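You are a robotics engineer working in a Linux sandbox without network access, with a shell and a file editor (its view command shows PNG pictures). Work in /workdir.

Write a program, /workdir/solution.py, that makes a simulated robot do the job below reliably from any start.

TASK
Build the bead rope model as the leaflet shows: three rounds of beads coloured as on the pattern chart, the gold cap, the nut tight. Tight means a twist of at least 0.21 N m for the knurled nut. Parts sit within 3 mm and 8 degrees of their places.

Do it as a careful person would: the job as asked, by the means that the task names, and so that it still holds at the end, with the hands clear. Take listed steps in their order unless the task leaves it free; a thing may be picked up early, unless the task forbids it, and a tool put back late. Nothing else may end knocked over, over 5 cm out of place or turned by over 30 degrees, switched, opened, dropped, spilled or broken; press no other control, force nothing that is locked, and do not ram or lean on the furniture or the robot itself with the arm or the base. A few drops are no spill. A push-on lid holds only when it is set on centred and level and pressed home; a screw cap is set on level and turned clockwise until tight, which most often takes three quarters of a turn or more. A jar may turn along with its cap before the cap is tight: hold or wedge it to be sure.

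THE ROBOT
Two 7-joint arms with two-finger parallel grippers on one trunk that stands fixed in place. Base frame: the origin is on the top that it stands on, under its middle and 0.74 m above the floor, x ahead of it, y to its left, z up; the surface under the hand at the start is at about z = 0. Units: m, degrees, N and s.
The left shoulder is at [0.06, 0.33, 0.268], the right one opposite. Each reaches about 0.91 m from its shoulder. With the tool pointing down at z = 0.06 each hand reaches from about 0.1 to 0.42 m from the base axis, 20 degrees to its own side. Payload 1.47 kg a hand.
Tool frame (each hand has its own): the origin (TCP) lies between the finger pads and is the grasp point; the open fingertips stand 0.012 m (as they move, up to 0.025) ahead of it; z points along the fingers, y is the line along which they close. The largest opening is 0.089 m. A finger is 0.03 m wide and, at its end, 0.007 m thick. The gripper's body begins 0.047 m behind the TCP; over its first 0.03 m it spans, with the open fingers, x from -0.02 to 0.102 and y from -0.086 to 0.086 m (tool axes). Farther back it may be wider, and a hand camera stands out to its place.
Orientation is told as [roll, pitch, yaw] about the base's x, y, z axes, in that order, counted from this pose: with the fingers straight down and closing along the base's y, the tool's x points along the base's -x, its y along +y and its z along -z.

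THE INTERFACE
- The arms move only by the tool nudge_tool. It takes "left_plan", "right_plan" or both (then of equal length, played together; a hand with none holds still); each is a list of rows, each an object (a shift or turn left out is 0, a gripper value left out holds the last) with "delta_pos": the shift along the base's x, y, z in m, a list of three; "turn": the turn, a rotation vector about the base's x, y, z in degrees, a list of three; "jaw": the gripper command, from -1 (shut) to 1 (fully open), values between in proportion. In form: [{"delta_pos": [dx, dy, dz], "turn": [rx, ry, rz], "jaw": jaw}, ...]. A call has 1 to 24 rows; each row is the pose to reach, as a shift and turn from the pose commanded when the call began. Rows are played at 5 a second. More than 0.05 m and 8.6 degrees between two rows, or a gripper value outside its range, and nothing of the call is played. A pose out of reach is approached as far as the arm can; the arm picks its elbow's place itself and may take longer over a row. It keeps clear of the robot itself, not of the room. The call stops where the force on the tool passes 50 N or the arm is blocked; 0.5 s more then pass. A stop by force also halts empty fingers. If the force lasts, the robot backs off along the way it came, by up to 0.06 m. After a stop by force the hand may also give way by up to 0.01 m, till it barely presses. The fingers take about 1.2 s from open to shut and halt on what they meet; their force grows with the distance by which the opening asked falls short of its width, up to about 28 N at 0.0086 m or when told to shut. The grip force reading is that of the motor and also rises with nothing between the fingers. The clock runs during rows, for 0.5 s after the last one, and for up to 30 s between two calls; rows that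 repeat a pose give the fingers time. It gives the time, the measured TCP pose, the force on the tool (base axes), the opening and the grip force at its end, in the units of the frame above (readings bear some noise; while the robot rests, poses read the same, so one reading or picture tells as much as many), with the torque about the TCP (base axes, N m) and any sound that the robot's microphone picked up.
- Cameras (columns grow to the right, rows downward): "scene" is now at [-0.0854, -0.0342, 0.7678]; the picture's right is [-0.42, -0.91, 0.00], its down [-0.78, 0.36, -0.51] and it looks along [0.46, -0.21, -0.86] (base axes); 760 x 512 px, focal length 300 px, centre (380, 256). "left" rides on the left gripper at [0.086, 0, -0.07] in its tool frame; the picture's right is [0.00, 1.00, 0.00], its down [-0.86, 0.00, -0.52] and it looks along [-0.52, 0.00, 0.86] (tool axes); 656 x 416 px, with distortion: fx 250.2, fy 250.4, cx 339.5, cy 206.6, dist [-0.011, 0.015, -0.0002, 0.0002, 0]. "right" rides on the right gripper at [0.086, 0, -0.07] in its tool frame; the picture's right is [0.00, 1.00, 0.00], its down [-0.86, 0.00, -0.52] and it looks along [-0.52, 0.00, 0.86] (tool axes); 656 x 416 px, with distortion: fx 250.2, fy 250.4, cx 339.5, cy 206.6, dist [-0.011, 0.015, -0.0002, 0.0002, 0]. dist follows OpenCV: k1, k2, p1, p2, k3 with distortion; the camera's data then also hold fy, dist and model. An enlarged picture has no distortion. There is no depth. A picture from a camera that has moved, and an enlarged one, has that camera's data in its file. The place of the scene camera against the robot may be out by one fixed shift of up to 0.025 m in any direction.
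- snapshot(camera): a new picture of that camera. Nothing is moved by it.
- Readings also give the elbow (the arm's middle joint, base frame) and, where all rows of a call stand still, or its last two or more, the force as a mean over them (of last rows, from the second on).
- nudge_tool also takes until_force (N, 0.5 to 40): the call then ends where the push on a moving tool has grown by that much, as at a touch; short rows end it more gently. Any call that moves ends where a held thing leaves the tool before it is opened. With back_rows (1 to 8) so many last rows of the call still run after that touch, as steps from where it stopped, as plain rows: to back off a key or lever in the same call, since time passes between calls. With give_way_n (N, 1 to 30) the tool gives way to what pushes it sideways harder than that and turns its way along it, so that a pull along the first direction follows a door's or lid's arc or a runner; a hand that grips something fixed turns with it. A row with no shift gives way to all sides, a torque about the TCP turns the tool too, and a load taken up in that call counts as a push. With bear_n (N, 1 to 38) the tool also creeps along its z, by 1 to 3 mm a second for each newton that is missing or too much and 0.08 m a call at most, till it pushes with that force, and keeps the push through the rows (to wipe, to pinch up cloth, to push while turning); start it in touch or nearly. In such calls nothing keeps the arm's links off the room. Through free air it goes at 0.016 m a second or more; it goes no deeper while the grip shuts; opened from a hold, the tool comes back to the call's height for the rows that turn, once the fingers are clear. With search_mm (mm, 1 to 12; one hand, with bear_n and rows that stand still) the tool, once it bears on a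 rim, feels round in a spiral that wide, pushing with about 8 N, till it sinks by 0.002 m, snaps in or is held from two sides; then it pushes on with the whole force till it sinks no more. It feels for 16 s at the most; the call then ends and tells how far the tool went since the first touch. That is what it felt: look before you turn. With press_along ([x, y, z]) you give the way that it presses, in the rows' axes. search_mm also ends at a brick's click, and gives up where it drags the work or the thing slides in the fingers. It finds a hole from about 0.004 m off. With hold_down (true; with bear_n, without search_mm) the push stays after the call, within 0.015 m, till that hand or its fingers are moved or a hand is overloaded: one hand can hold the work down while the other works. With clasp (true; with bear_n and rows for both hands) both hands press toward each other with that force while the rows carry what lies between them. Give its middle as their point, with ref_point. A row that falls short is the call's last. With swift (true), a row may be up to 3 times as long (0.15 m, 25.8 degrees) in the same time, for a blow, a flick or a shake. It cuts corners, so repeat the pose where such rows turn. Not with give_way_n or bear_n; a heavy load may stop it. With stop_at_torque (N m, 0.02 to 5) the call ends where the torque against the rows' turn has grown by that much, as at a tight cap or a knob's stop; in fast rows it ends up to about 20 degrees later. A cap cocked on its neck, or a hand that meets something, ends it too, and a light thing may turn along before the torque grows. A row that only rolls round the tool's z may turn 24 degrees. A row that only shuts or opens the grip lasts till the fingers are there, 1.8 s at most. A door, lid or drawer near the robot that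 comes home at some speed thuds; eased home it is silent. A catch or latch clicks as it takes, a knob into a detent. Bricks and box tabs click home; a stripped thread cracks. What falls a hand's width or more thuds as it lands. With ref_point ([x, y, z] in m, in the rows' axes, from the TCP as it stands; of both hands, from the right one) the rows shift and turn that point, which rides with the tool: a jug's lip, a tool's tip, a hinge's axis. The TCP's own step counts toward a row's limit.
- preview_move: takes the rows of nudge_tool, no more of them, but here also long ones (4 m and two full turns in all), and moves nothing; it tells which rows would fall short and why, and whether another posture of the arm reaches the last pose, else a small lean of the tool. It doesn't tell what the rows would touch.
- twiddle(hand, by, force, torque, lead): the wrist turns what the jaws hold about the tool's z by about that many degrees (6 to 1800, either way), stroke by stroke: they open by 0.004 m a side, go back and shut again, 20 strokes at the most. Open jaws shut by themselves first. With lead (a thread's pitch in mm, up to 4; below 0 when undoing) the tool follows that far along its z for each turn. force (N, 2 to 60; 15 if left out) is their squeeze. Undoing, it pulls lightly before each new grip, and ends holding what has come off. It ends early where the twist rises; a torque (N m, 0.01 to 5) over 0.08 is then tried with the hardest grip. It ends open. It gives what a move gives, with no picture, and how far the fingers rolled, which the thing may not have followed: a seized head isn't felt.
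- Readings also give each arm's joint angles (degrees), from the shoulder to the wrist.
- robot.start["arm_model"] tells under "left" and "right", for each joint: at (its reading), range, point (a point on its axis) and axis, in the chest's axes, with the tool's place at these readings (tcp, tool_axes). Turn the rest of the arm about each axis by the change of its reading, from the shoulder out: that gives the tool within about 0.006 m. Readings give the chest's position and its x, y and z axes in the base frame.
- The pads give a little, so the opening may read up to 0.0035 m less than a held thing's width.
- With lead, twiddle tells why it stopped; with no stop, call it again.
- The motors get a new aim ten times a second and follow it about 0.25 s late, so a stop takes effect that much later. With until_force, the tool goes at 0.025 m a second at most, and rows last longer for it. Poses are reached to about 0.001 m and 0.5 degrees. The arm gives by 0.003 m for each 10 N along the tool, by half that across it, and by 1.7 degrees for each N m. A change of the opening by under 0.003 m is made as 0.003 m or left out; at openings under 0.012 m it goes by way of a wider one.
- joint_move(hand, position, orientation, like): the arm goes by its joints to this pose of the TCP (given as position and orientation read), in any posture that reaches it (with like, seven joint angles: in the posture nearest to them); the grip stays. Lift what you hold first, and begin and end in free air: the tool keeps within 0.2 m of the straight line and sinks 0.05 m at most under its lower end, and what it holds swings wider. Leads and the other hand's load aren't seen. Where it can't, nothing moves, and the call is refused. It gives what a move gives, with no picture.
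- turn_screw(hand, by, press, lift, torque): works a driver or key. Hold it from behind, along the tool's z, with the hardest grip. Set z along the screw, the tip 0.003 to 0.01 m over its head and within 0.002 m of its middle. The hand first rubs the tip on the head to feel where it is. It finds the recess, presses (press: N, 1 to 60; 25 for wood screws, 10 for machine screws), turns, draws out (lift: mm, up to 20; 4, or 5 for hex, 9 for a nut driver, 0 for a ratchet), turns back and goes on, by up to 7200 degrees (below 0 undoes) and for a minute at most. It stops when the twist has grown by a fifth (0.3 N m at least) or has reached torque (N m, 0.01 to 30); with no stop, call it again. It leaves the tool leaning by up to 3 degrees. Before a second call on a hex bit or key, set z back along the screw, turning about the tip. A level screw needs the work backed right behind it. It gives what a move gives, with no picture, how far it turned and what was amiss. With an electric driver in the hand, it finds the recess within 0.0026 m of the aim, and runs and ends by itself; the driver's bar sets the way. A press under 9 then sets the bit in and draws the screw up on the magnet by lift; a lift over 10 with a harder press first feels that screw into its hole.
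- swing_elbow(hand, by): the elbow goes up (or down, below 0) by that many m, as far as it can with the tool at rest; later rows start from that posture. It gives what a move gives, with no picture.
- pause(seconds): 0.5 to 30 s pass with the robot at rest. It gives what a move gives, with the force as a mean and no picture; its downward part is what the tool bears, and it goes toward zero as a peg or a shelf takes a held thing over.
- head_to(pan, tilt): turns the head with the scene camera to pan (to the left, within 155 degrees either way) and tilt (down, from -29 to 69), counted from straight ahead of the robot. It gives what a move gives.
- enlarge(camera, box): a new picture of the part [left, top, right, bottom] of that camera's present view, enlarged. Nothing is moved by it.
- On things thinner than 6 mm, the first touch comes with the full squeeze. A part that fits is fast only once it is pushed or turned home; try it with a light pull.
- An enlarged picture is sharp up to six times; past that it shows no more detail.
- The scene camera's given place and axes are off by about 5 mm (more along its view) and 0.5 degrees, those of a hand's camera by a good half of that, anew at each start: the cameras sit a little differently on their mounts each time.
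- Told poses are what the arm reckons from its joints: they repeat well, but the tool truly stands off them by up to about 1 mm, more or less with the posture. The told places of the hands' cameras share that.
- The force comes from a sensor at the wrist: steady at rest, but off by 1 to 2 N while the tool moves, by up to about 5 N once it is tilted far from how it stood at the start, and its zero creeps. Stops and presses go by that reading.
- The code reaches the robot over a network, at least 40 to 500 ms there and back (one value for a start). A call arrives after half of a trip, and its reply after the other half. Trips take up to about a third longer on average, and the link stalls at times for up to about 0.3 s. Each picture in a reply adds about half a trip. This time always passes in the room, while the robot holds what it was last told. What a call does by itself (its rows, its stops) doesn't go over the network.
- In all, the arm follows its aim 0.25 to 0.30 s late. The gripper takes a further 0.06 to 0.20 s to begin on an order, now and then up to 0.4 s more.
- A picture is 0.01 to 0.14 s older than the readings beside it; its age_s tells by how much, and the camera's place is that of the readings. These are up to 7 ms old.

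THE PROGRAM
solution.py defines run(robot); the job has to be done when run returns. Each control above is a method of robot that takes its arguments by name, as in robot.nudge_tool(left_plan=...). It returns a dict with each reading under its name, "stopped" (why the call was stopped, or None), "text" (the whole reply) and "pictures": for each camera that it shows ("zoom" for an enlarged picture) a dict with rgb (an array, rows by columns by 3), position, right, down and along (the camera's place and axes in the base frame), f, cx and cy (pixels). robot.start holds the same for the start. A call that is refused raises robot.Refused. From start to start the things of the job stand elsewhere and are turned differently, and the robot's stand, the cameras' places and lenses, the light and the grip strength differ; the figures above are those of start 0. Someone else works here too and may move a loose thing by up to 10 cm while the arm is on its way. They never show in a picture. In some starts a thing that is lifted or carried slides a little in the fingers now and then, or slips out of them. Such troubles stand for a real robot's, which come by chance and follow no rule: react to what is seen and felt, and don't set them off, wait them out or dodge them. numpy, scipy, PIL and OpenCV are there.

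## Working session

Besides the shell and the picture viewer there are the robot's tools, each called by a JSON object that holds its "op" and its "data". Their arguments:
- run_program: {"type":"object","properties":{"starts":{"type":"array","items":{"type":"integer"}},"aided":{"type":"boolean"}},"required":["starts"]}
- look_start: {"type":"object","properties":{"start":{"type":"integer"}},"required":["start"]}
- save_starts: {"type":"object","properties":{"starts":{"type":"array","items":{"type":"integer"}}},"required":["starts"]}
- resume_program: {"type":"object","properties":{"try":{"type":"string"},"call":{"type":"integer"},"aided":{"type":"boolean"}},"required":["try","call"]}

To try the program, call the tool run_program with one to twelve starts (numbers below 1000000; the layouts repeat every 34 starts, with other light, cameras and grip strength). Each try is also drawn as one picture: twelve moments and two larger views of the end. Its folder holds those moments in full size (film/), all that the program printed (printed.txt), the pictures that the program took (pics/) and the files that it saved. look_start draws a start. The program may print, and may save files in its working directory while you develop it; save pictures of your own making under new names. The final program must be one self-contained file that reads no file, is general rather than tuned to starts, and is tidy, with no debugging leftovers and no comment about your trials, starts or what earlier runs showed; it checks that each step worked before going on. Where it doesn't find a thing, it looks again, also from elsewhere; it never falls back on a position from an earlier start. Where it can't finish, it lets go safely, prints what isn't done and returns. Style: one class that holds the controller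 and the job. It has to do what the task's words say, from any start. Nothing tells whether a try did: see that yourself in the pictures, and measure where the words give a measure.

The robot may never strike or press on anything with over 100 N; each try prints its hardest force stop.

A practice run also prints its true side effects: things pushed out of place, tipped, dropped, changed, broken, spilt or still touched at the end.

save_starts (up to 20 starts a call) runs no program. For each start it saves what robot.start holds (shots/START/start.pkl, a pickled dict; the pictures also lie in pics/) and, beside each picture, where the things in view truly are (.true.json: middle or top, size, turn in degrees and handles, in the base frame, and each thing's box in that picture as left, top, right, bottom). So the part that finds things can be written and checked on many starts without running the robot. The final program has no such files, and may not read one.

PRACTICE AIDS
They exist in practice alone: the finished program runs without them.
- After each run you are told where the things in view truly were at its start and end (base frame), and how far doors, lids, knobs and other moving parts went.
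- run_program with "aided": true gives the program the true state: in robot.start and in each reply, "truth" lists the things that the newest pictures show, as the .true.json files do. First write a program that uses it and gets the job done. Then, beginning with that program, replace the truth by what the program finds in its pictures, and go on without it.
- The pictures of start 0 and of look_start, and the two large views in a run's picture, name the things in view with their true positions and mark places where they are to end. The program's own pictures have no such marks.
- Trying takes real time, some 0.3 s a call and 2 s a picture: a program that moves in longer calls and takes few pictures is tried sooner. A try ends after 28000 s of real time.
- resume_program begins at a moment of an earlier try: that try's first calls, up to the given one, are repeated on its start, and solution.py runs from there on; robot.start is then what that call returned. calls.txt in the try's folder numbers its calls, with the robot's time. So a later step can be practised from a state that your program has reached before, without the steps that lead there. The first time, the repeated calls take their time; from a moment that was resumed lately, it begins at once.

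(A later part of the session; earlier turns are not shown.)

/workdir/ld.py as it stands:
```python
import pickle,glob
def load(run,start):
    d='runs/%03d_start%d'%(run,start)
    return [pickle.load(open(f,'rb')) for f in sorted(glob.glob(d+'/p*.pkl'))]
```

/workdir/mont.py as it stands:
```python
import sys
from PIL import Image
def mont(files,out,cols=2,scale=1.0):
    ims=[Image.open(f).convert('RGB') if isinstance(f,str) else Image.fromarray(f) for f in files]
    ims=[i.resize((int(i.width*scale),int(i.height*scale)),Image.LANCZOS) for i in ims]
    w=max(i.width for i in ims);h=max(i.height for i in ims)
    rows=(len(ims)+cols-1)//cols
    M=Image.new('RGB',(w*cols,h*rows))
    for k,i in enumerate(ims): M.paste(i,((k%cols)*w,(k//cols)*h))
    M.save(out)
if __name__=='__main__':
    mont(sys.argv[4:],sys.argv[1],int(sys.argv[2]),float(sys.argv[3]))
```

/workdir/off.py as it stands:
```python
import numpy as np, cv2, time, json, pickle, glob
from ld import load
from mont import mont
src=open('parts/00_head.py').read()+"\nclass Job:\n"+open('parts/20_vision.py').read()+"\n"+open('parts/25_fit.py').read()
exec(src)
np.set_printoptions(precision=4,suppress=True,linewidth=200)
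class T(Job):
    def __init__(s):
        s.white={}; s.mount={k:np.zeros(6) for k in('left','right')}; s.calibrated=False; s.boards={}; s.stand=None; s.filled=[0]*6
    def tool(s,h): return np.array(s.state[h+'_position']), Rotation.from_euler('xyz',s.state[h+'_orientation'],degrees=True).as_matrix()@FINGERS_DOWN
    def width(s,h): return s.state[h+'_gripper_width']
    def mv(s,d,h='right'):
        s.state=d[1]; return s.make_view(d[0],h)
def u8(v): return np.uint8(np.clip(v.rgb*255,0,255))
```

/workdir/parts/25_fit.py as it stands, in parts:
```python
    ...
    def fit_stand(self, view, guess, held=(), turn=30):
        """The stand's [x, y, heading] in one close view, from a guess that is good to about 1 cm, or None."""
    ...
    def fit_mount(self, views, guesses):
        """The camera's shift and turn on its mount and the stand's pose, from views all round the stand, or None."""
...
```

View /workdir/v/a.png

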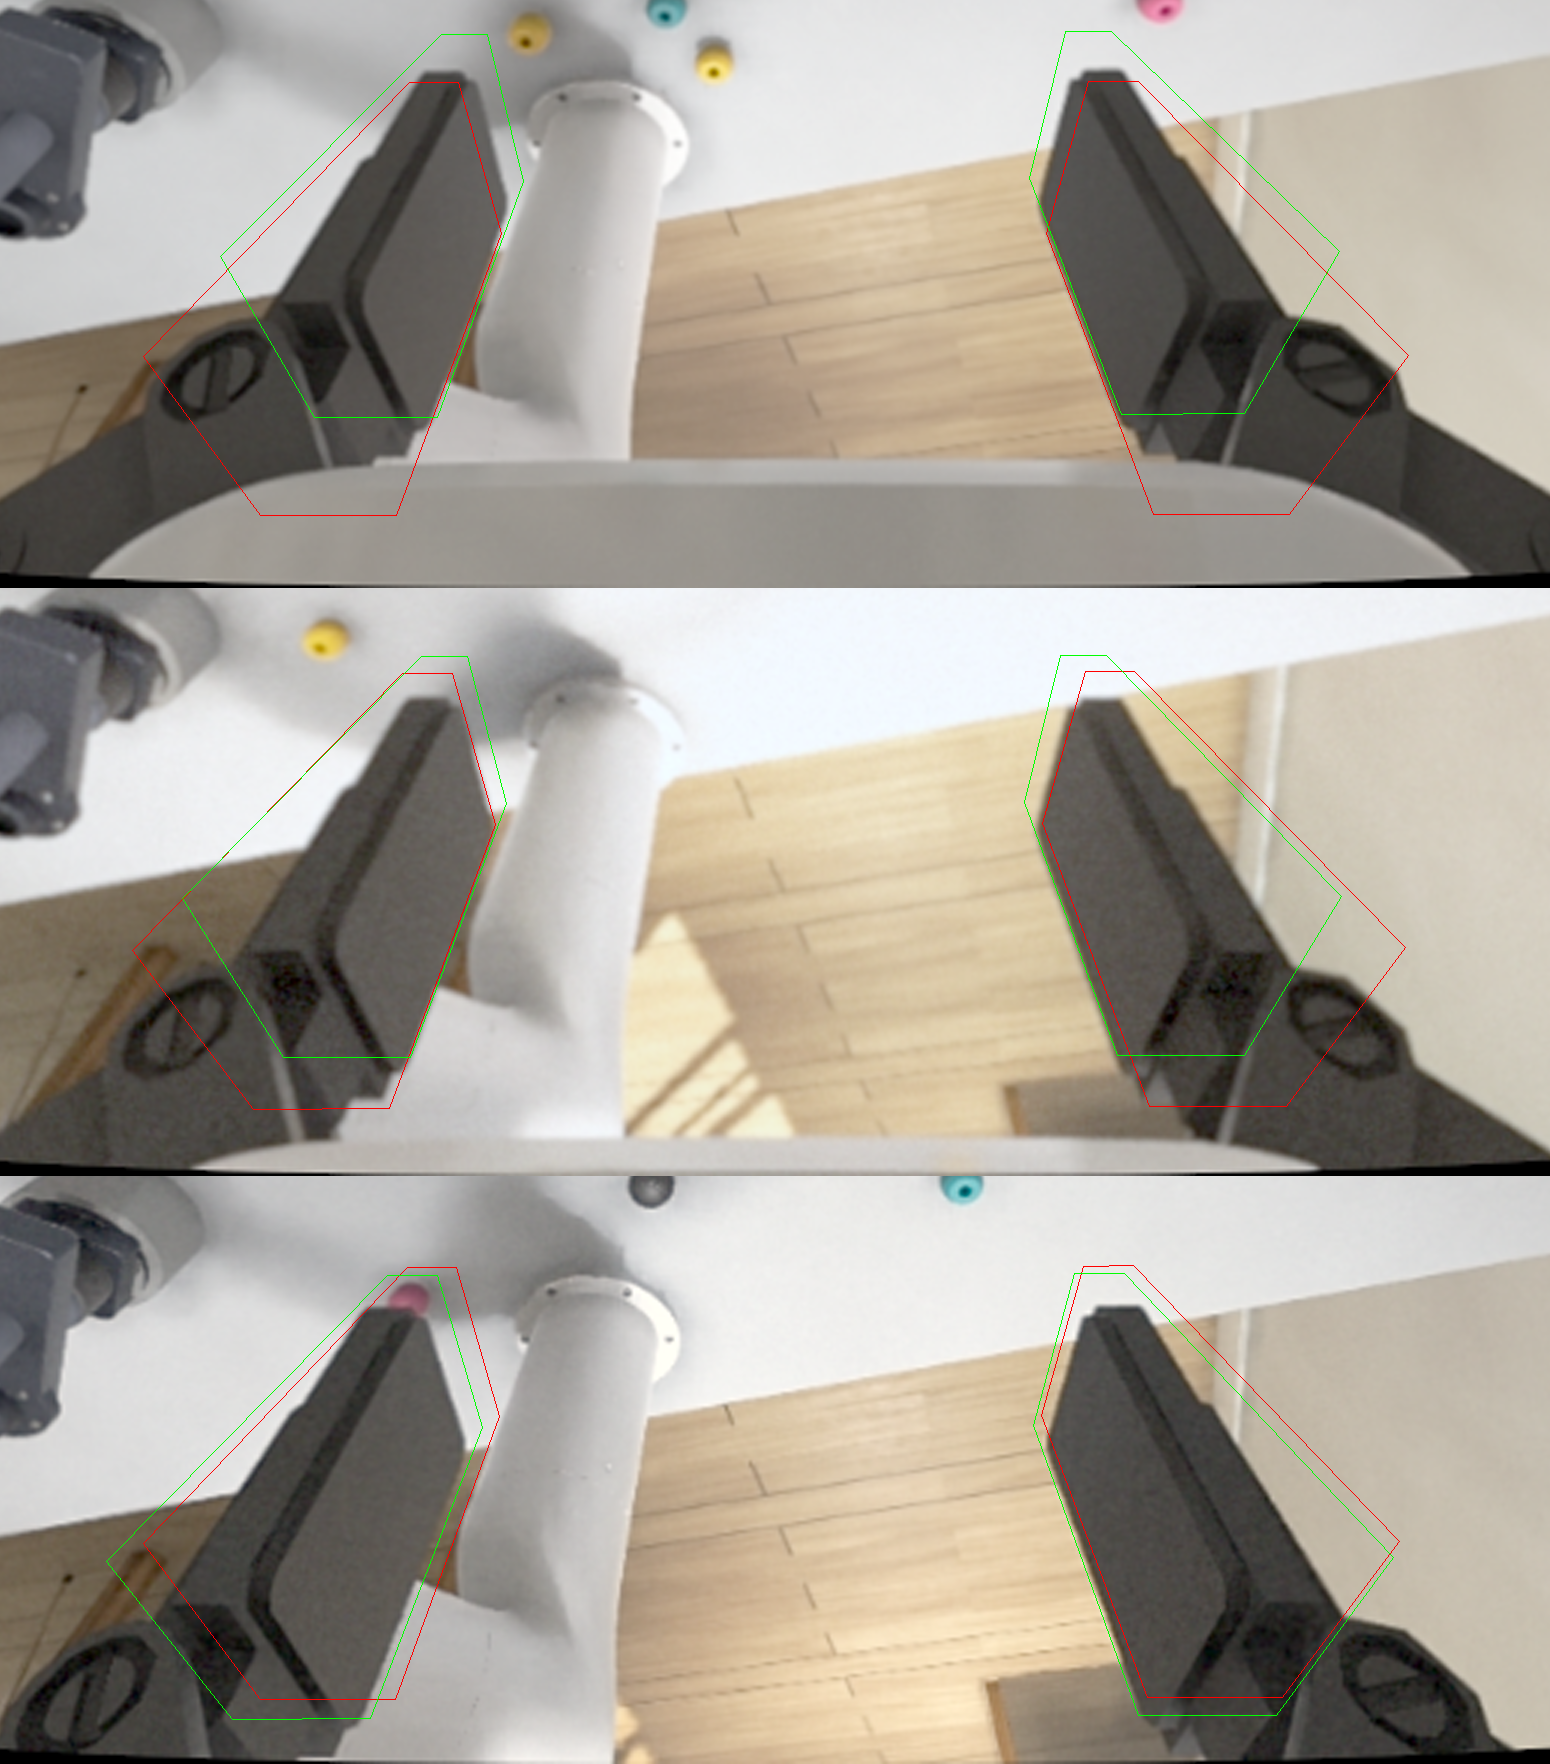

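```bash
cd /workdir && python3 - <<'E'
from PIL import Image
import numpy as np, pickle
from mont import mont
ims=[]
for s in (0,3,11,19):
    im=Image.open(f'shots/{s}/pics/000_scene.png').convert('RGB'); ims.append(np.array(im.resize((im.width*5//4,im.height*5//4),Image.LANCZOS)))
mont(ims,'v/a.png',2,1)
d=pickle.load(open('shots/0/start.pkl','rb'))
for h in ('right','left'):
    m=d['arm_model'][h]; print(m)
print(d.keys())
E
```

```text
{'at': [-61.22, -23.48, 30.26, 122.52, 11.8, 78.31, 144.52], 'range': [[-175.0, 175.0], [-116.0, 118.0], [-175.0, 175.0], [-3.0, 181.0], [-175.0, 175.0], [-95.0, 178.0], [-175.0, 175.0]], 'point': [[0.06, -0.33, 0.0], [0.06, -0.33, 0.0], [0.0038, -0.2277, 0.2688], [0.047, -0.2514, 0.2868], [0.3418, -0.4421, 0.2917], [0.3418, -0.4421, 0.2917], [0.4036, -0.4863, 0.1946]], 'axis': [[0.0, 0.0, 1.0], [0.8764, 0.4815, 0.0], [-0.1919, 0.3492, 0.9172], [0.5344, 0.821, -0.2008], [0.7972, -0.5686, -0.2028], [0.5805, 0.8142, -0.0005], [-0.0005, -0.0003, -1.0]], 'slides': [False, False, False, False, False, False, False], 'tcp': [0.4036, -0.4863, 0.0448], 'tool_axes': [[-1.0, 0.0001, 0.0005], [0.0001, 1.0, -0.0003], [-0.0005, -0.0003, -1.0]]}
{'at': [39.05, 18.71, 8.29, 88.53, -2.72, 72.9, -132.25], 'range': [[-175.0, 175.0], [-116.0, 118.0], [-175.0, 175.0], [-3.0, 181.0], [-175.0, 175.0], [-95.0, 178.0], [-175.0, 175.0]], 'point': [[0.06, 0.33, 0.0], [0.06, 0.33, 0.0], [0.133, 0.2708, 0.2776], [0.1664, 0.2339, 0.2609], [0.4048, -0.0226, 0.2345], [0.4048, -0.0226, 0.2345], [0.4559, -0.079, 0.1376]], 'axis': [[0.0, 0.0, -1.0], [0.6299, 0.7766, 0.0], [-0.2491, 0.202, -0.9472], [0.7295, 0.6825, -0.0463], [-0.6432, 0.7074, 0.293], [0.7397, 0.6729, -0.0008], [-0.0001, 0.0013, 1.0]], 'slides': [False, False, False, False, False, False, False], 'tcp':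 [0.4559, -0.0792, -0.0122], 'tool_axes': [[-1.0, -0.0007, -0.0001], [-0.0007, 1.0, -0.0013], [0.0001, -0.0013, -1.0]]}
dict_keys(['stopped', 'text', 'time_s', 'left_position', 'left_orientation', 'left_wrist_force', 'left_ft_torque', 'left_gripper_width', 'left_finger_force', 'left_joint angles', 'left_elbow', 'right_position', 'right_orientation', 'right_wrist_force', 'right_ft_torque', 'right_gripper_width', 'right_finger_force', 'right_joint angles', 'right_elbow', 'chest position', 'chest axes', 'head pan, tilt', 'pictures', 'arm_model'])
```

View /workdir/v/a.png

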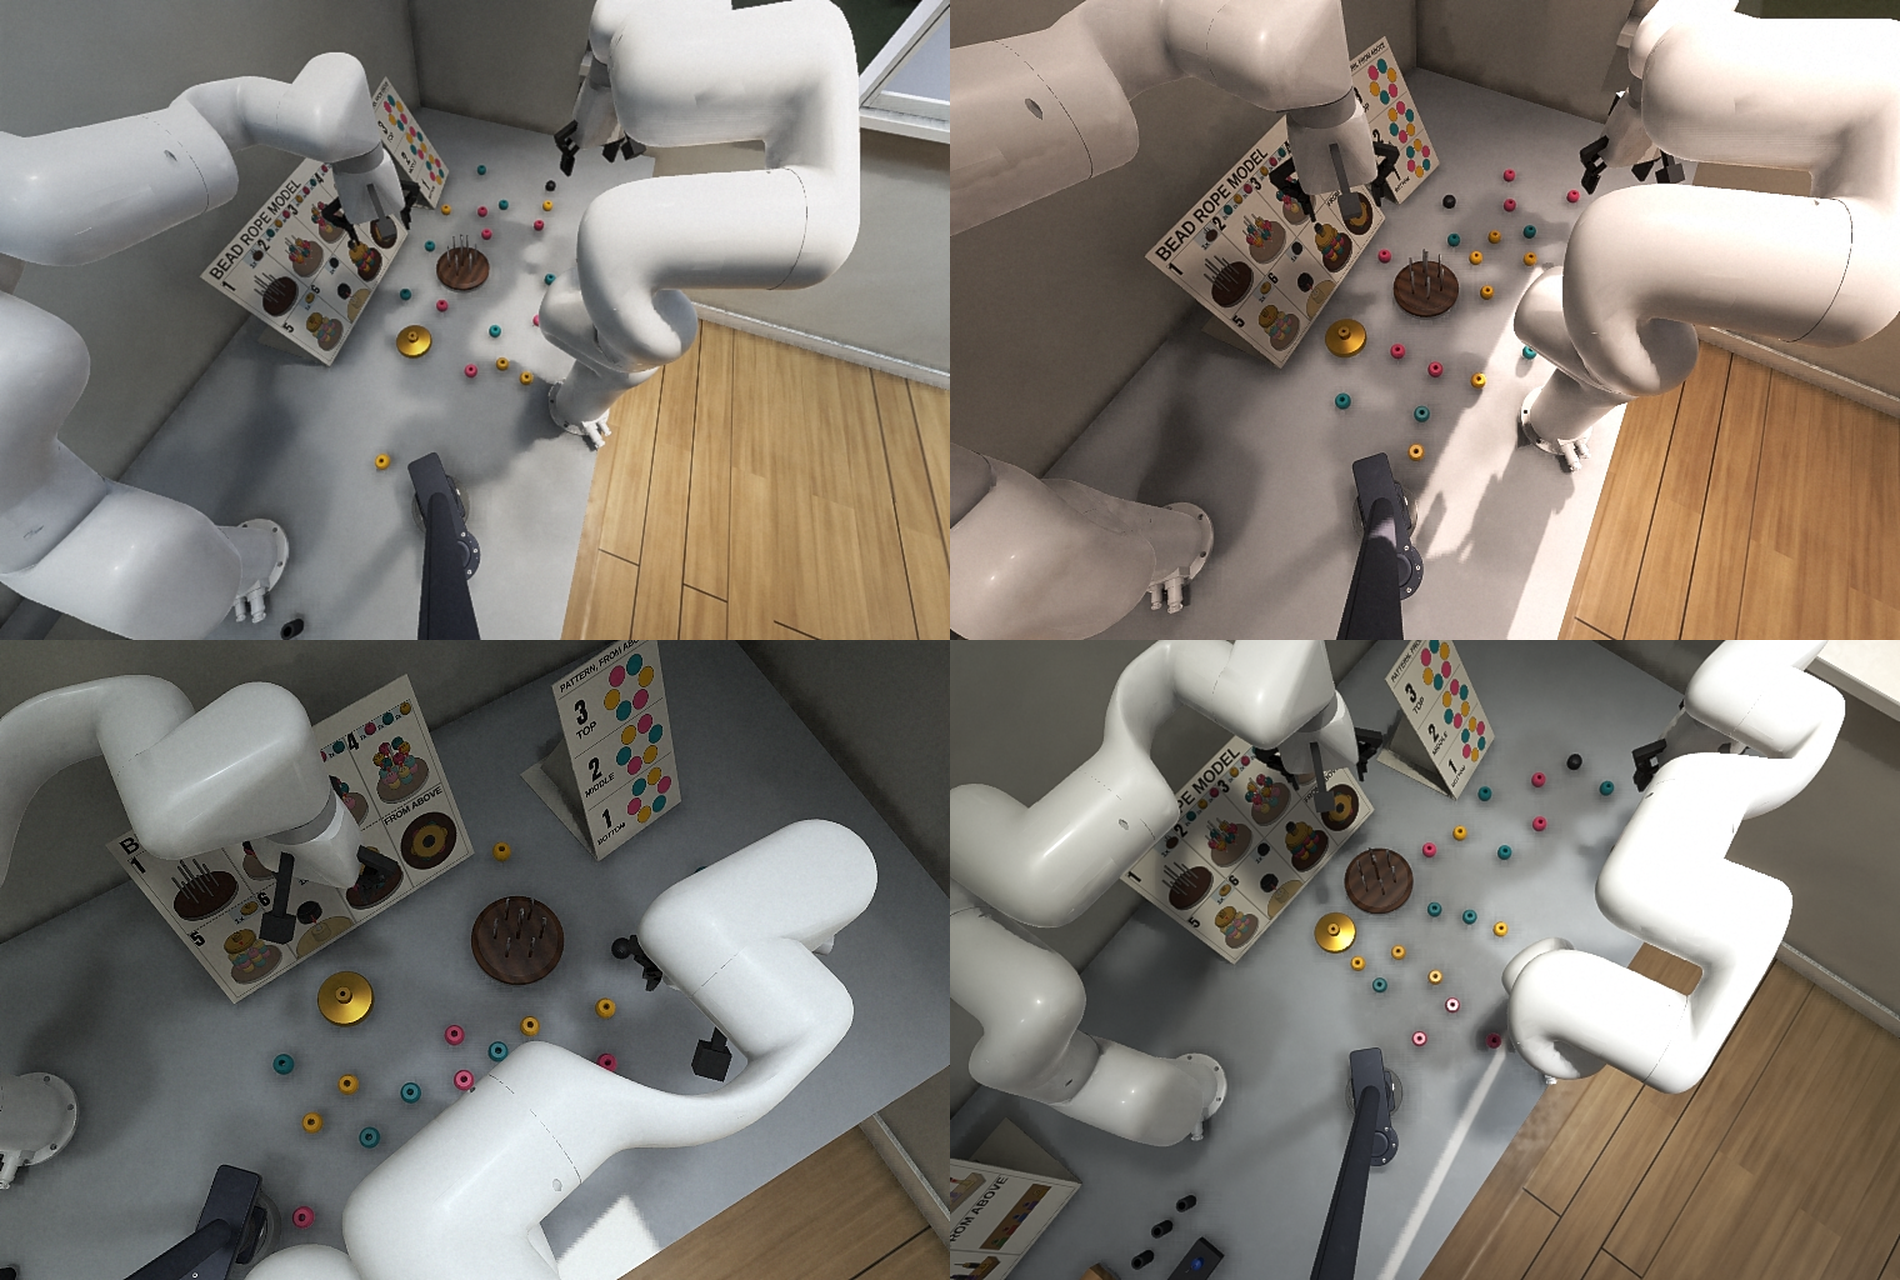

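```bash
cd /workdir && sed -n '/^def run/,$p' solution.py; head -c 3500 runs/007_start4/printed.txt; cat runs/007_start4/calls.txt | head -20; python3 - <<'E'
import pickle,numpy as np
for s in range(20):
    d=pickle.load(open(f'/workdir/shots/{s}/start.pkl','rb'))
    print(s,d['left_position'],d['left_orientation'],d['right_position'],d['right_orientation'],d['right_joint angles'],d.get('head pan, tilt'),d['chest position'])
E
```

```text
def run(robot):
    b=C(robot); b.show=lambda h:None
    b.go('left',([0.27,0.17,0.55],20,(0,0)))
    for y in (30,90,150,210,270,330):
        b.go('right',([0.42,-0.27,0.36],y,(0,0)))
        b.snap('right')
    b.snap('left'); b.snap('scene')
    S=np.array([0.45,-0.2,0])
    for k in range(2):
        S=np.array(b.snap('right')[1]['truth'][0]['centre']); S[2]=0
        b.go('right',(S+[0,0,0.19],320,(0,0)))
    for y,z in ((320,0.19),(230,0.175),(140,0.19),(50,0.175)):
        b.go('right',(S+[0,0,z],y,(0,0)))
        b.upd(robot.pause(seconds=0.5))
        b.zoom('right',S+[0,0,0.055],0.08)
1 2.8 s nudge_tool
2 5.5 s nudge_tool
3 5.6 s snapshot
4 8.0 s nudge_tool
5 8.1 s snapshot
6 11.2 s nudge_tool
7 11.4 s snapshot
8 13.7 s nudge_tool
9 13.8 s snapshot
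10 16.2 s nudge_tool
11 16.3 s snapshot
12 18.7 s nudge_tool
13 18.8 s snapshot
14 19.0 s snapshot
15 19.2 s snapshot
16 19.5 s snapshot
17 21.2 s nudge_tool
18 21.3 s snapshot
19 22.3 s nudge_tool
20 23.1 s nudge_tool
0 [0.4561, -0.0792, 0.2558] [-0.1, 0.0, 0.0] [0.4036, -0.4865, 0.3127] [0.0, 0.0, 0.0] [-61.2, -23.5, 30.3, 122.5, 11.8, 78.3, 144.5] [-24.6, 59.3] [-0.0, 0.0001, 0.2682]
1 [0.3889, -0.045, 0.3124] [0.0, 0.0, 0.0] [0.4408, -0.4943, 0.3452] [0.0, 0.1, 0.0] [-80.8, -20.0, 47.8, 110.3, 14.7, 83.7, 143.5] [-22.9, 61.0] [-0.0, 0.0001, 0.2679]
2 [0.4625, 0.0044, 0.3381] [0.0, -0.1, 0.0] [0.4063, -0.416, 0.2825] [0.0, 0.0, 0.0] [-55.1, -29.3, 33.7, 130.5, 16.3, 75.2, 150.8] [-24.3, 60.9] [0.0, -0.0002, 0.2681]
3 [0.3861, -0.0645, 0.306] [0.0, 0.0, 0.0] [0.3562, -0.5129, 0.2553] [-0.1, 0.0, 0.0] [-57.3, -26.9, 22.0, 136.1, 10.4, 69.3, 138.8] [-18.0, 60.8] [0.0002, 0.0001, 0.2681]
4 [0.4603, -0.043, 0.2573] [-0.1, 0.1, 0.0] [0.2951, -0.4192, 0.2978] [0.0, 0.1, 0.0] [-56.3, -51.3, 23.2, 142.0, 17.9, 87.1, 137.8] [-28.1, 61.9] [-0.0001, -0.0003, 0.2679]
5 [0.4603, -0.0453, 0.2243] [0.0, 0.0, 0.0] [0.4066, -0.495, 0.2598] [0.0, 0.0, 0.0] [-65.0, -21.9, 34.6, 129.3, 13.1, 69.5, 143.0] [-27.4, 61.3] [-0.0, 0.0, 0.268]
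6 [0.3851, -0.0714, 0.3247] [0.0, 0.0, 0.0] [0.4081, -0.4939, 0.2733] [0.0, 0.0, 0.0] [-64.4, -22.0, 33.9, 127.3, 12.7, 71.7, 143.5] [-22.0, 60.0] [-0.0001, 0.0001, 0.268]
7 [0.4627, 0.0001, 0.2538] [0.0, 0.0, 0.0] [0.4355, -0.4553, 0.3239] [0.0, 0.0, 0.0] [-72.8, -24.4, 44.2, 117.3, 16.9, 81.1, 146.1] [-20.5, 55.5] [-0.0001, 0.0001, 0.2678]
8 [0.4621, -0.0277, 0.3227] [0.0, 0.0, 0.0] [0.4224, -0.4814, 0.2462] [0.2, 0.1, -0.1] [-69.3, -21.0, 41.5, 129.3, 15.0, 67.6, 144.6] [-17.1, 57.3] [-0.0001, 0.0002, 0.268]
9 [0.4628, -0.002, 0.2672] [0.0, 0.0, 0.0] [0.3873, -0.4144, 0.3526] [0.0, 0.0, 0.0] [-55.3, -32.4, 29.4, 121.6, 15.3, 87.5, 149.4] [-14.3, 58.9] [-0.0, 0.0, 0.268]
10 [0.4624, -0.0133, 0.3005] [0.0, 0.0, 0.0] [0.3734, -0.5205, 0.3544] [0.0, 0.0, 0.0] [-59.4, -23.5, 22.1, 117.2, 8.7, 84.8, 140.2] [-37.0, 61.2] [0.0001, -0.0, 0.2681]
11 [0.389, -0.0468, 0.3225] [0.1, 0.0, 0.0] [0.361, -0.4507, 0.355] [0.0, -0.1, 0.1] [-52.1, -32.6, 21.5, 123.4, 11.5, 87.3, 145.6] None [0.0001, -0.0001, 0.268]
12 [0.3905, -0.0288, 0.3239] [0.0, 0.0, 0.0] [0.3602, -0.5407, 0.3432] [-0.1, 0.0, 0.0] [-54.0, -22.6, 15.2, 119.4, 5.8, 82.5, 139.3] [-16.5, 57.9] [-0.0, 0.0002, 0.2678]
13 [0.5249, 0.0338, 0.2611] [0.0, 0.0, 0.0] [0.4282, -0.4767, 0.2476] [0.0, 0.0, 0.0] [-67.3, -20.0, 40.8, 128.7, 14.0, 67.3, 146.3] [-20.7, 61.3] [0.0001, -0.0, 0.2681]
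14 [0.4619, -0.0241, 0.3386] [0.1, 0.1, -0.1] [0.4169, -0.4431, 0.2464] [0.1, 0.0, 0.1] [-65.8, -26.4, 41.9, 132.4, 18.6, 69.1, 146.0] [-24.7, 61.5] [0.0, -0.0, 0.2681]
15 [0.3876, -0.0559, 0.3094] [0.0, 0.0, 0.0] [0.3468, -0.4878, 0.3553] [0.0, 0.0, 0.0] [-58.3, -31.7, 21.2, 122.8, 11.0, 87.2, 139.4] [-38.8, 54.8] [0.0001, -0.0001, 0.2682]
16 [0.4615, -0.0328, 0.2574] [0.0, 0.0, 0.0] [0.3816, -0.519, 0.2955] [0.0, 0.0, -0.1] [-61.1, -23.1, 25.7, 126.1, 10.2, 75.2, 140.2] [-16.0, 59.2] [-0.0001, -0.0001, 0.268]
17 [0.3864, -0.0673, 0.3256] [0.0, 0.0, 0.1] [0.3466, -0.5388, 0.3372] [0.0, 0.0, 0.0] [-54.8, -25.1, 14.6, 122.4, 6.3, 82.1, 137.6] [-25.9, 60.0] [0.0, -0.0001, 0.2679]
18 [0.3865, -0.0624, 0.3002] [0.0, 0.0, 0.0] [0.3684, -0.5049, 0.3544] [0.0, 0.0, 0.0] [-60.4, -26.5, 23.5, 119.1, 10.3, 85.6, 140.1] [-21.2, 60.2] [-0.0001, 0.0003, 0.2681]
19 [0.4628, -0.0167, 0.3186] [0.0, 0.0, 0.0] [0.3801, -0.5149, 0.3259] [0.0, 0.0, 0.1] [-63.3, -24.3, 26.8, 121.6, 10.8, 80.5, 139.5] None [-0.0, 0.0002, 0.268]
```

```bash
cd /workdir && python3 - <<'E'
from off import *
D=load(7,4); j=T()
for d in D[:2]+D[10:]:
    v=j.mv(d); p,R=v.tool; c,A=v.told
    print((R.T@(c-p)).round(4),(R.T@A).round(3).ravel(),v.f,v.centre,v.size)
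d=pickle.load(open('shots/4/start.pkl','rb')); v=j.mv((d['pictures']['right'],d)); p,R=v.tool; c,A=v.told
print((R.T@(c-p)).round(4),(R.T@A).round(3).ravel(),v.f,v.centre,v.size)
for s in range(20):
    d=pickle.load(open(f'shots/{s}/start.pkl','rb')); v=j.mv((d['pictures']['right'],d)); p,R=v.tool; c,A=v.told
    print(s,(R.T@(c-p)).round(4),(R.T@A)[:,2].round(3).ravel(),v.f,v.centre,v.size,d['pictures']['right'].get('dist'))
print(d['text'][:1500])
E
```

```text
[ 0.0853 -0.0001 -0.0695] [ 0.    -0.856 -0.517  1.    -0.     0.    -0.    -0.517  0.856] 250.2 [339.5 206.6] [656 416]
[ 0.0856 -0.0006 -0.0696] [-0.001 -0.856 -0.517  1.    -0.001 -0.001  0.001 -0.517  0.856] 250.2 [339.5 206.6] [656 416]
[ 0.086   0.0009 -0.0697] [-0.    -0.856 -0.517  1.     0.    -0.001  0.001 -0.517  0.856] 570.9 [329.2 291.2] [656 418]
[ 0.0867  0.0005 -0.0696] [-0.001 -0.856 -0.517  1.    -0.    -0.     0.    -0.517  0.856] 538.6 [331.2 272.7] [656 418]
[ 0.0862 -0.0007 -0.0697] [-0.    -0.856 -0.517  1.    -0.    -0.001  0.001 -0.517  0.856] 567.8 [328.  294.3] [656 418]
[ 0.0855 -0.0004 -0.0696] [ 0.    -0.856 -0.517  1.     0.     0.    -0.    -0.517  0.856] 538.6 [329.1 274.8] [656 418]
[ 0.0858  0.0006 -0.0696] [-0.    -0.856 -0.517  1.    -0.    -0.     0.    -0.517  0.856] 250.2 [339.5 206.6] [656 416]
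0 [ 0.0859  0.0011 -0.0698] [-0.517 -0.     0.856] 250.2 [339.5 206.6] [656 416] [-0.011   0.015  -0.0002  0.0002  0.    ]
1 [ 0.0863 -0.0013 -0.0691] [-0.518  0.001  0.855] 250.2 [339.5 206.6] [656 416] [-0.011   0.015  -0.0002  0.0002  0.    ]
2 [ 0.0857  0.0002 -0.0695] [-0.517  0.     0.856] 250.2 [339.5 206.6] [656 416] [-0.011   0.015  -0.0002  0.0002  0.    ]
3 [ 0.087  -0.0007 -0.0695] [-0.518 -0.     0.855] 250.2 [339.5 206.6] [656 416] [-0.011   0.015  -0.0002  0.0002  0.    ]
4 [ 0.0858  0.0006 -0.0696] [-0.517 -0.     0.856] 250.2 [339.5 206.6] [656 416] [-0.011   0.015  -0.0002  0.0002  0.    ]
5 [ 0.0854  0.0004 -0.0695] [-0.517  0.     0.856] 250.2 [339.5 206.6] [656 416] [-0.011   0.015  -0.0002  0.0002  0.    ]
6 [ 0.087   0.     -0.0696] [-0.516 -0.001  0.856] 250.2 [339.5 206.6] [656 416] [-0.011   0.015  -0.0002  0.0002  0.    ]
7 [ 0.0864  0.0008 -0.0694] [-0.518  0.     0.855] 250.2 [339.5 206.6] [656 416] [-0.011   0.015  -0.0002  0.0002  0.    ]
8 [ 0.0855  0.0009 -0.0698] [-0.518 -0.002  0.855] 250.2 [339.5 206.6] [656 416] [-0.011   0.015  -0.0002  0.0002  0.    ]
9 [ 0.0858 -0.0004 -0.0694] [-0.517 -0.     0.856] 250.2 [339.5 206.6] [656 416] [-0.011   0.015  -0.0002  0.0002  0.    ]
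10 [ 0.0873  0.0003 -0.0693] [-0.517 -0.     0.856] 250.2 [339.5 206.6] [656 416] [-0.011   0.015  -0.0002  0.0002  0.    ]
11 [ 0.0857 -0.0011 -0.0694] [-0.518 -0.     0.855] 250.2 [339.5 206.6] [656 416] [-0.011   0.015  -0.0002  0.0002  0.    ]
12 [ 0.0853 -0.     -0.0697] [-0.516 -0.     0.856] 250.2 [339.5 206.6] [656 416] [-0.011   0.015  -0.0002  0.0002  0.    ]
13 [ 0.0872  0.0007 -0.0696] [-0.517 -0.     0.856] 250.2 [339.5 206.6] [656 416] [-0.011   0.015  -0.0002  0.0002  0.    ]
14 [ 0.0862  0.0012 -0.0697] [-0.516 -0.001  0.857] 250.2 [339.5 206.6] [656 416] [-0.011   0.015  -0.0002  0.0002  0.    ]
15 [ 0.087  -0.0005 -0.0696] [-0.518 -0.     0.856] 250.2 [339.5 206.6] [656 416] [-0.011   0.015  -0.0002  0.0002  0.    ]
16 [ 0.0868 -0.0004 -0.0696] [-0.519  0.     0.855] 250.2 [339.5 206.6] [656 416] [-0.011   0.015  -0.0002  0.0002  0.    ]
17 [ 0.0868 -0.001  -0.0693] [-0.519  0.001  0.855] 250.2 [339.5 206.6] [656 416] [-0.011   0.015  -0.0002  0.0002  0.    ]
18 [ 0.0866  0.001  -0.0698] [-0.519  0.001  0.855] 250.2 [339.5 206.6] [656 416] [-0.011   0.015  -0.0002  0.0002  0.    ]
19 [ 0.0871  0.0002 -0.0696] [-0.517  0.001  0.856] 250.2 [339.5 206.6] [656 416] [-0.011   0.015  -0.0002  0.0002  0.    ]
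time_s: 0.0
left_position: [0.4628, -0.0167, 0.3186]
left_orientation: [0.0, 0.0, 0.0]
left_wrist_force: [0.0, 0.0, 0.0]
left_ft_torque: [0.0, 0.0, 0.0]
left_gripper_width: 0.0889
left_finger_force: 0.0
left_joint angles: [28.6, 10.7, 13.7, 89.2, -2.6, 80.4, -137.5]
left_elbow: [0.1461, 0.269, 0.546]
right_position: [0.3801, -0.5149, 0.3259]
right_orientation: [0.0, 0.0, 0.1]
right_wrist_force: [0.0, 0.0, 0.0]
right_ft_torque: [0.0, 0.0, 0.0]
right_gripper_width: 0.0889
right_finger_force: 0.0
right_joint angles: [-63.3, -24.3, 26.8, 121.6, 10.8, 80.5, 139.5]
right_elbow: [0.046, -0.2499, 0.5541]
chest position: [-0.0, 0.0002, 0.268]
chest axes: [[1.0, 0.0, 0.0], [0.0, 1.0, 0.0], [0.0, 0.0, 1.0]]
```

```bash
cd /workdir && cat > t4.py <<'E'
from off import *
for s in [0,3,4,8,10,13,14,15,17,19]:
  for mode in (0,1):
    D=load(7,s); j=T(); t=time.time()
    j.mv(D[0])
    tr=[x for x in D[-1][2] if x['name']=='pin stand'][0]
    V=[j.mv(d) for d in D[10:14]]
    off=np.array([v.told[0]-v.tool[0]-v.tool[1]@[0.0861,0,-0.0696] for v in V])*1e3
    if mode:
        for v in V: v.told=(v.tool[0]+v.tool[1]@[0.0861,0,-0.0696],v.told[1])
    G=[j.fit_stand(v,np.r_[tr['centre'][:2],0]+[0.003,-0.002,0]) for v in V]
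    m,st=j.fit_mount(V,G)
    j.mount['right']=m; j.calibrated=True
    G=np.array([j.fit_stand(v,st+[0.003,-0.002,0]) for v in V])
    print(s,mode,'err',((st[:2]-tr['centre'][:2])*1e3).round(1),'rms',(G[:,:2].std(0)*1e3).round(2),'off',off.mean(0).round(2),off.std(0).round(2))
E
python3 t4.py
```

```text
0 0 err [0.2 1.2] rms [0.14 0.07] off [0.45 1.02 0.03] [0.11 0.13 0.13]
0 1 err [-0.3  0.1] rms [0.16 0.11] off [0.45 1.02 0.03] [0.11 0.13 0.13]
3 0 err [ 0.2 -1.5] rms [0.13 0.09] off [-0.6  -0.64 -0.05] [0.15 0.19 0.22]
3 1 err [ 0.8 -0.9] rms [0.1  0.09] off [-0.6  -0.64 -0.05] [0.15 0.19 0.22]
4 0 err [0.1 0. ] rms [0.09 0.11] off [0.65 0.36 0.08] [0.1  0.2  0.06]
4 1 err [-0.7 -0.3] rms [0.15 0.15] off [0.65 0.36 0.08] [0.1  0.2  0.06]
8 0 err [-0.4  0.6] rms [0.1 0.1] off [ 0.69  0.86 -0.15] [0.21 0.17 0.13]
8 1 err [-1.  -0.2] rms [0.15 0.06] off [ 0.69  0.86 -0.15] [0.21 0.17 0.13]
10 0 err [-1.  -0.3] rms [0.04 0.07] off [-1.06 -0.01  0.01] [0.25 0.25 0.11]
10 1 err [ 0.2 -0.2] rms [0.12 0.23] off [-1.06 -0.01  0.01] [0.25 0.25 0.11]
13 0 err [-1.2  1.4] rms [0.03 0.13] off [-0.7   0.94 -0.16] [0.16 0.13 0.12]
13 1 err [-0.4  0.4] rms [0.06 0.04] off [-0.7   0.94 -0.16] [0.16 0.13 0.12]
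14 0 err [-0.4  1.2] rms [0.15 0.18] off [ 0.11  1.13 -0.21] [0.15 0.2  0.08]
14 1 err [-0.6  0.1] rms [0.09 0.09] off [ 0.11  1.13 -0.21] [0.15 0.2  0.08]
15 0 err [-1.2 -0.1] rms [0.11 0.09] off [-0.94 -0.48  0.04] [0.23 0.24 0.18]
15 1 err [-0.3  0.4] rms [0.16 0.17] off [-0.94 -0.48  0.04] [0.23 0.24 0.18]
17 0 err [ 0.3 -0.6] rms [0.07 0.05] off [-0.11 -0.99  0.05] [0.17 0.11 0.14]
17 1 err [0.4 0.4] rms [0.1  0.07] off [-0.11 -0.99  0.05] [0.17 0.11 0.14]
19 0 err [-2.1  0.9] rms [0.08 0.09] off [-0.94  0.11 -0.21] [0.11 0.19 0.08]
19 1 err [-1.1  0.9] rms [0.05 0.12] off [-0.94  0.11 -0.21] [0.11 0.19 0.08]
```

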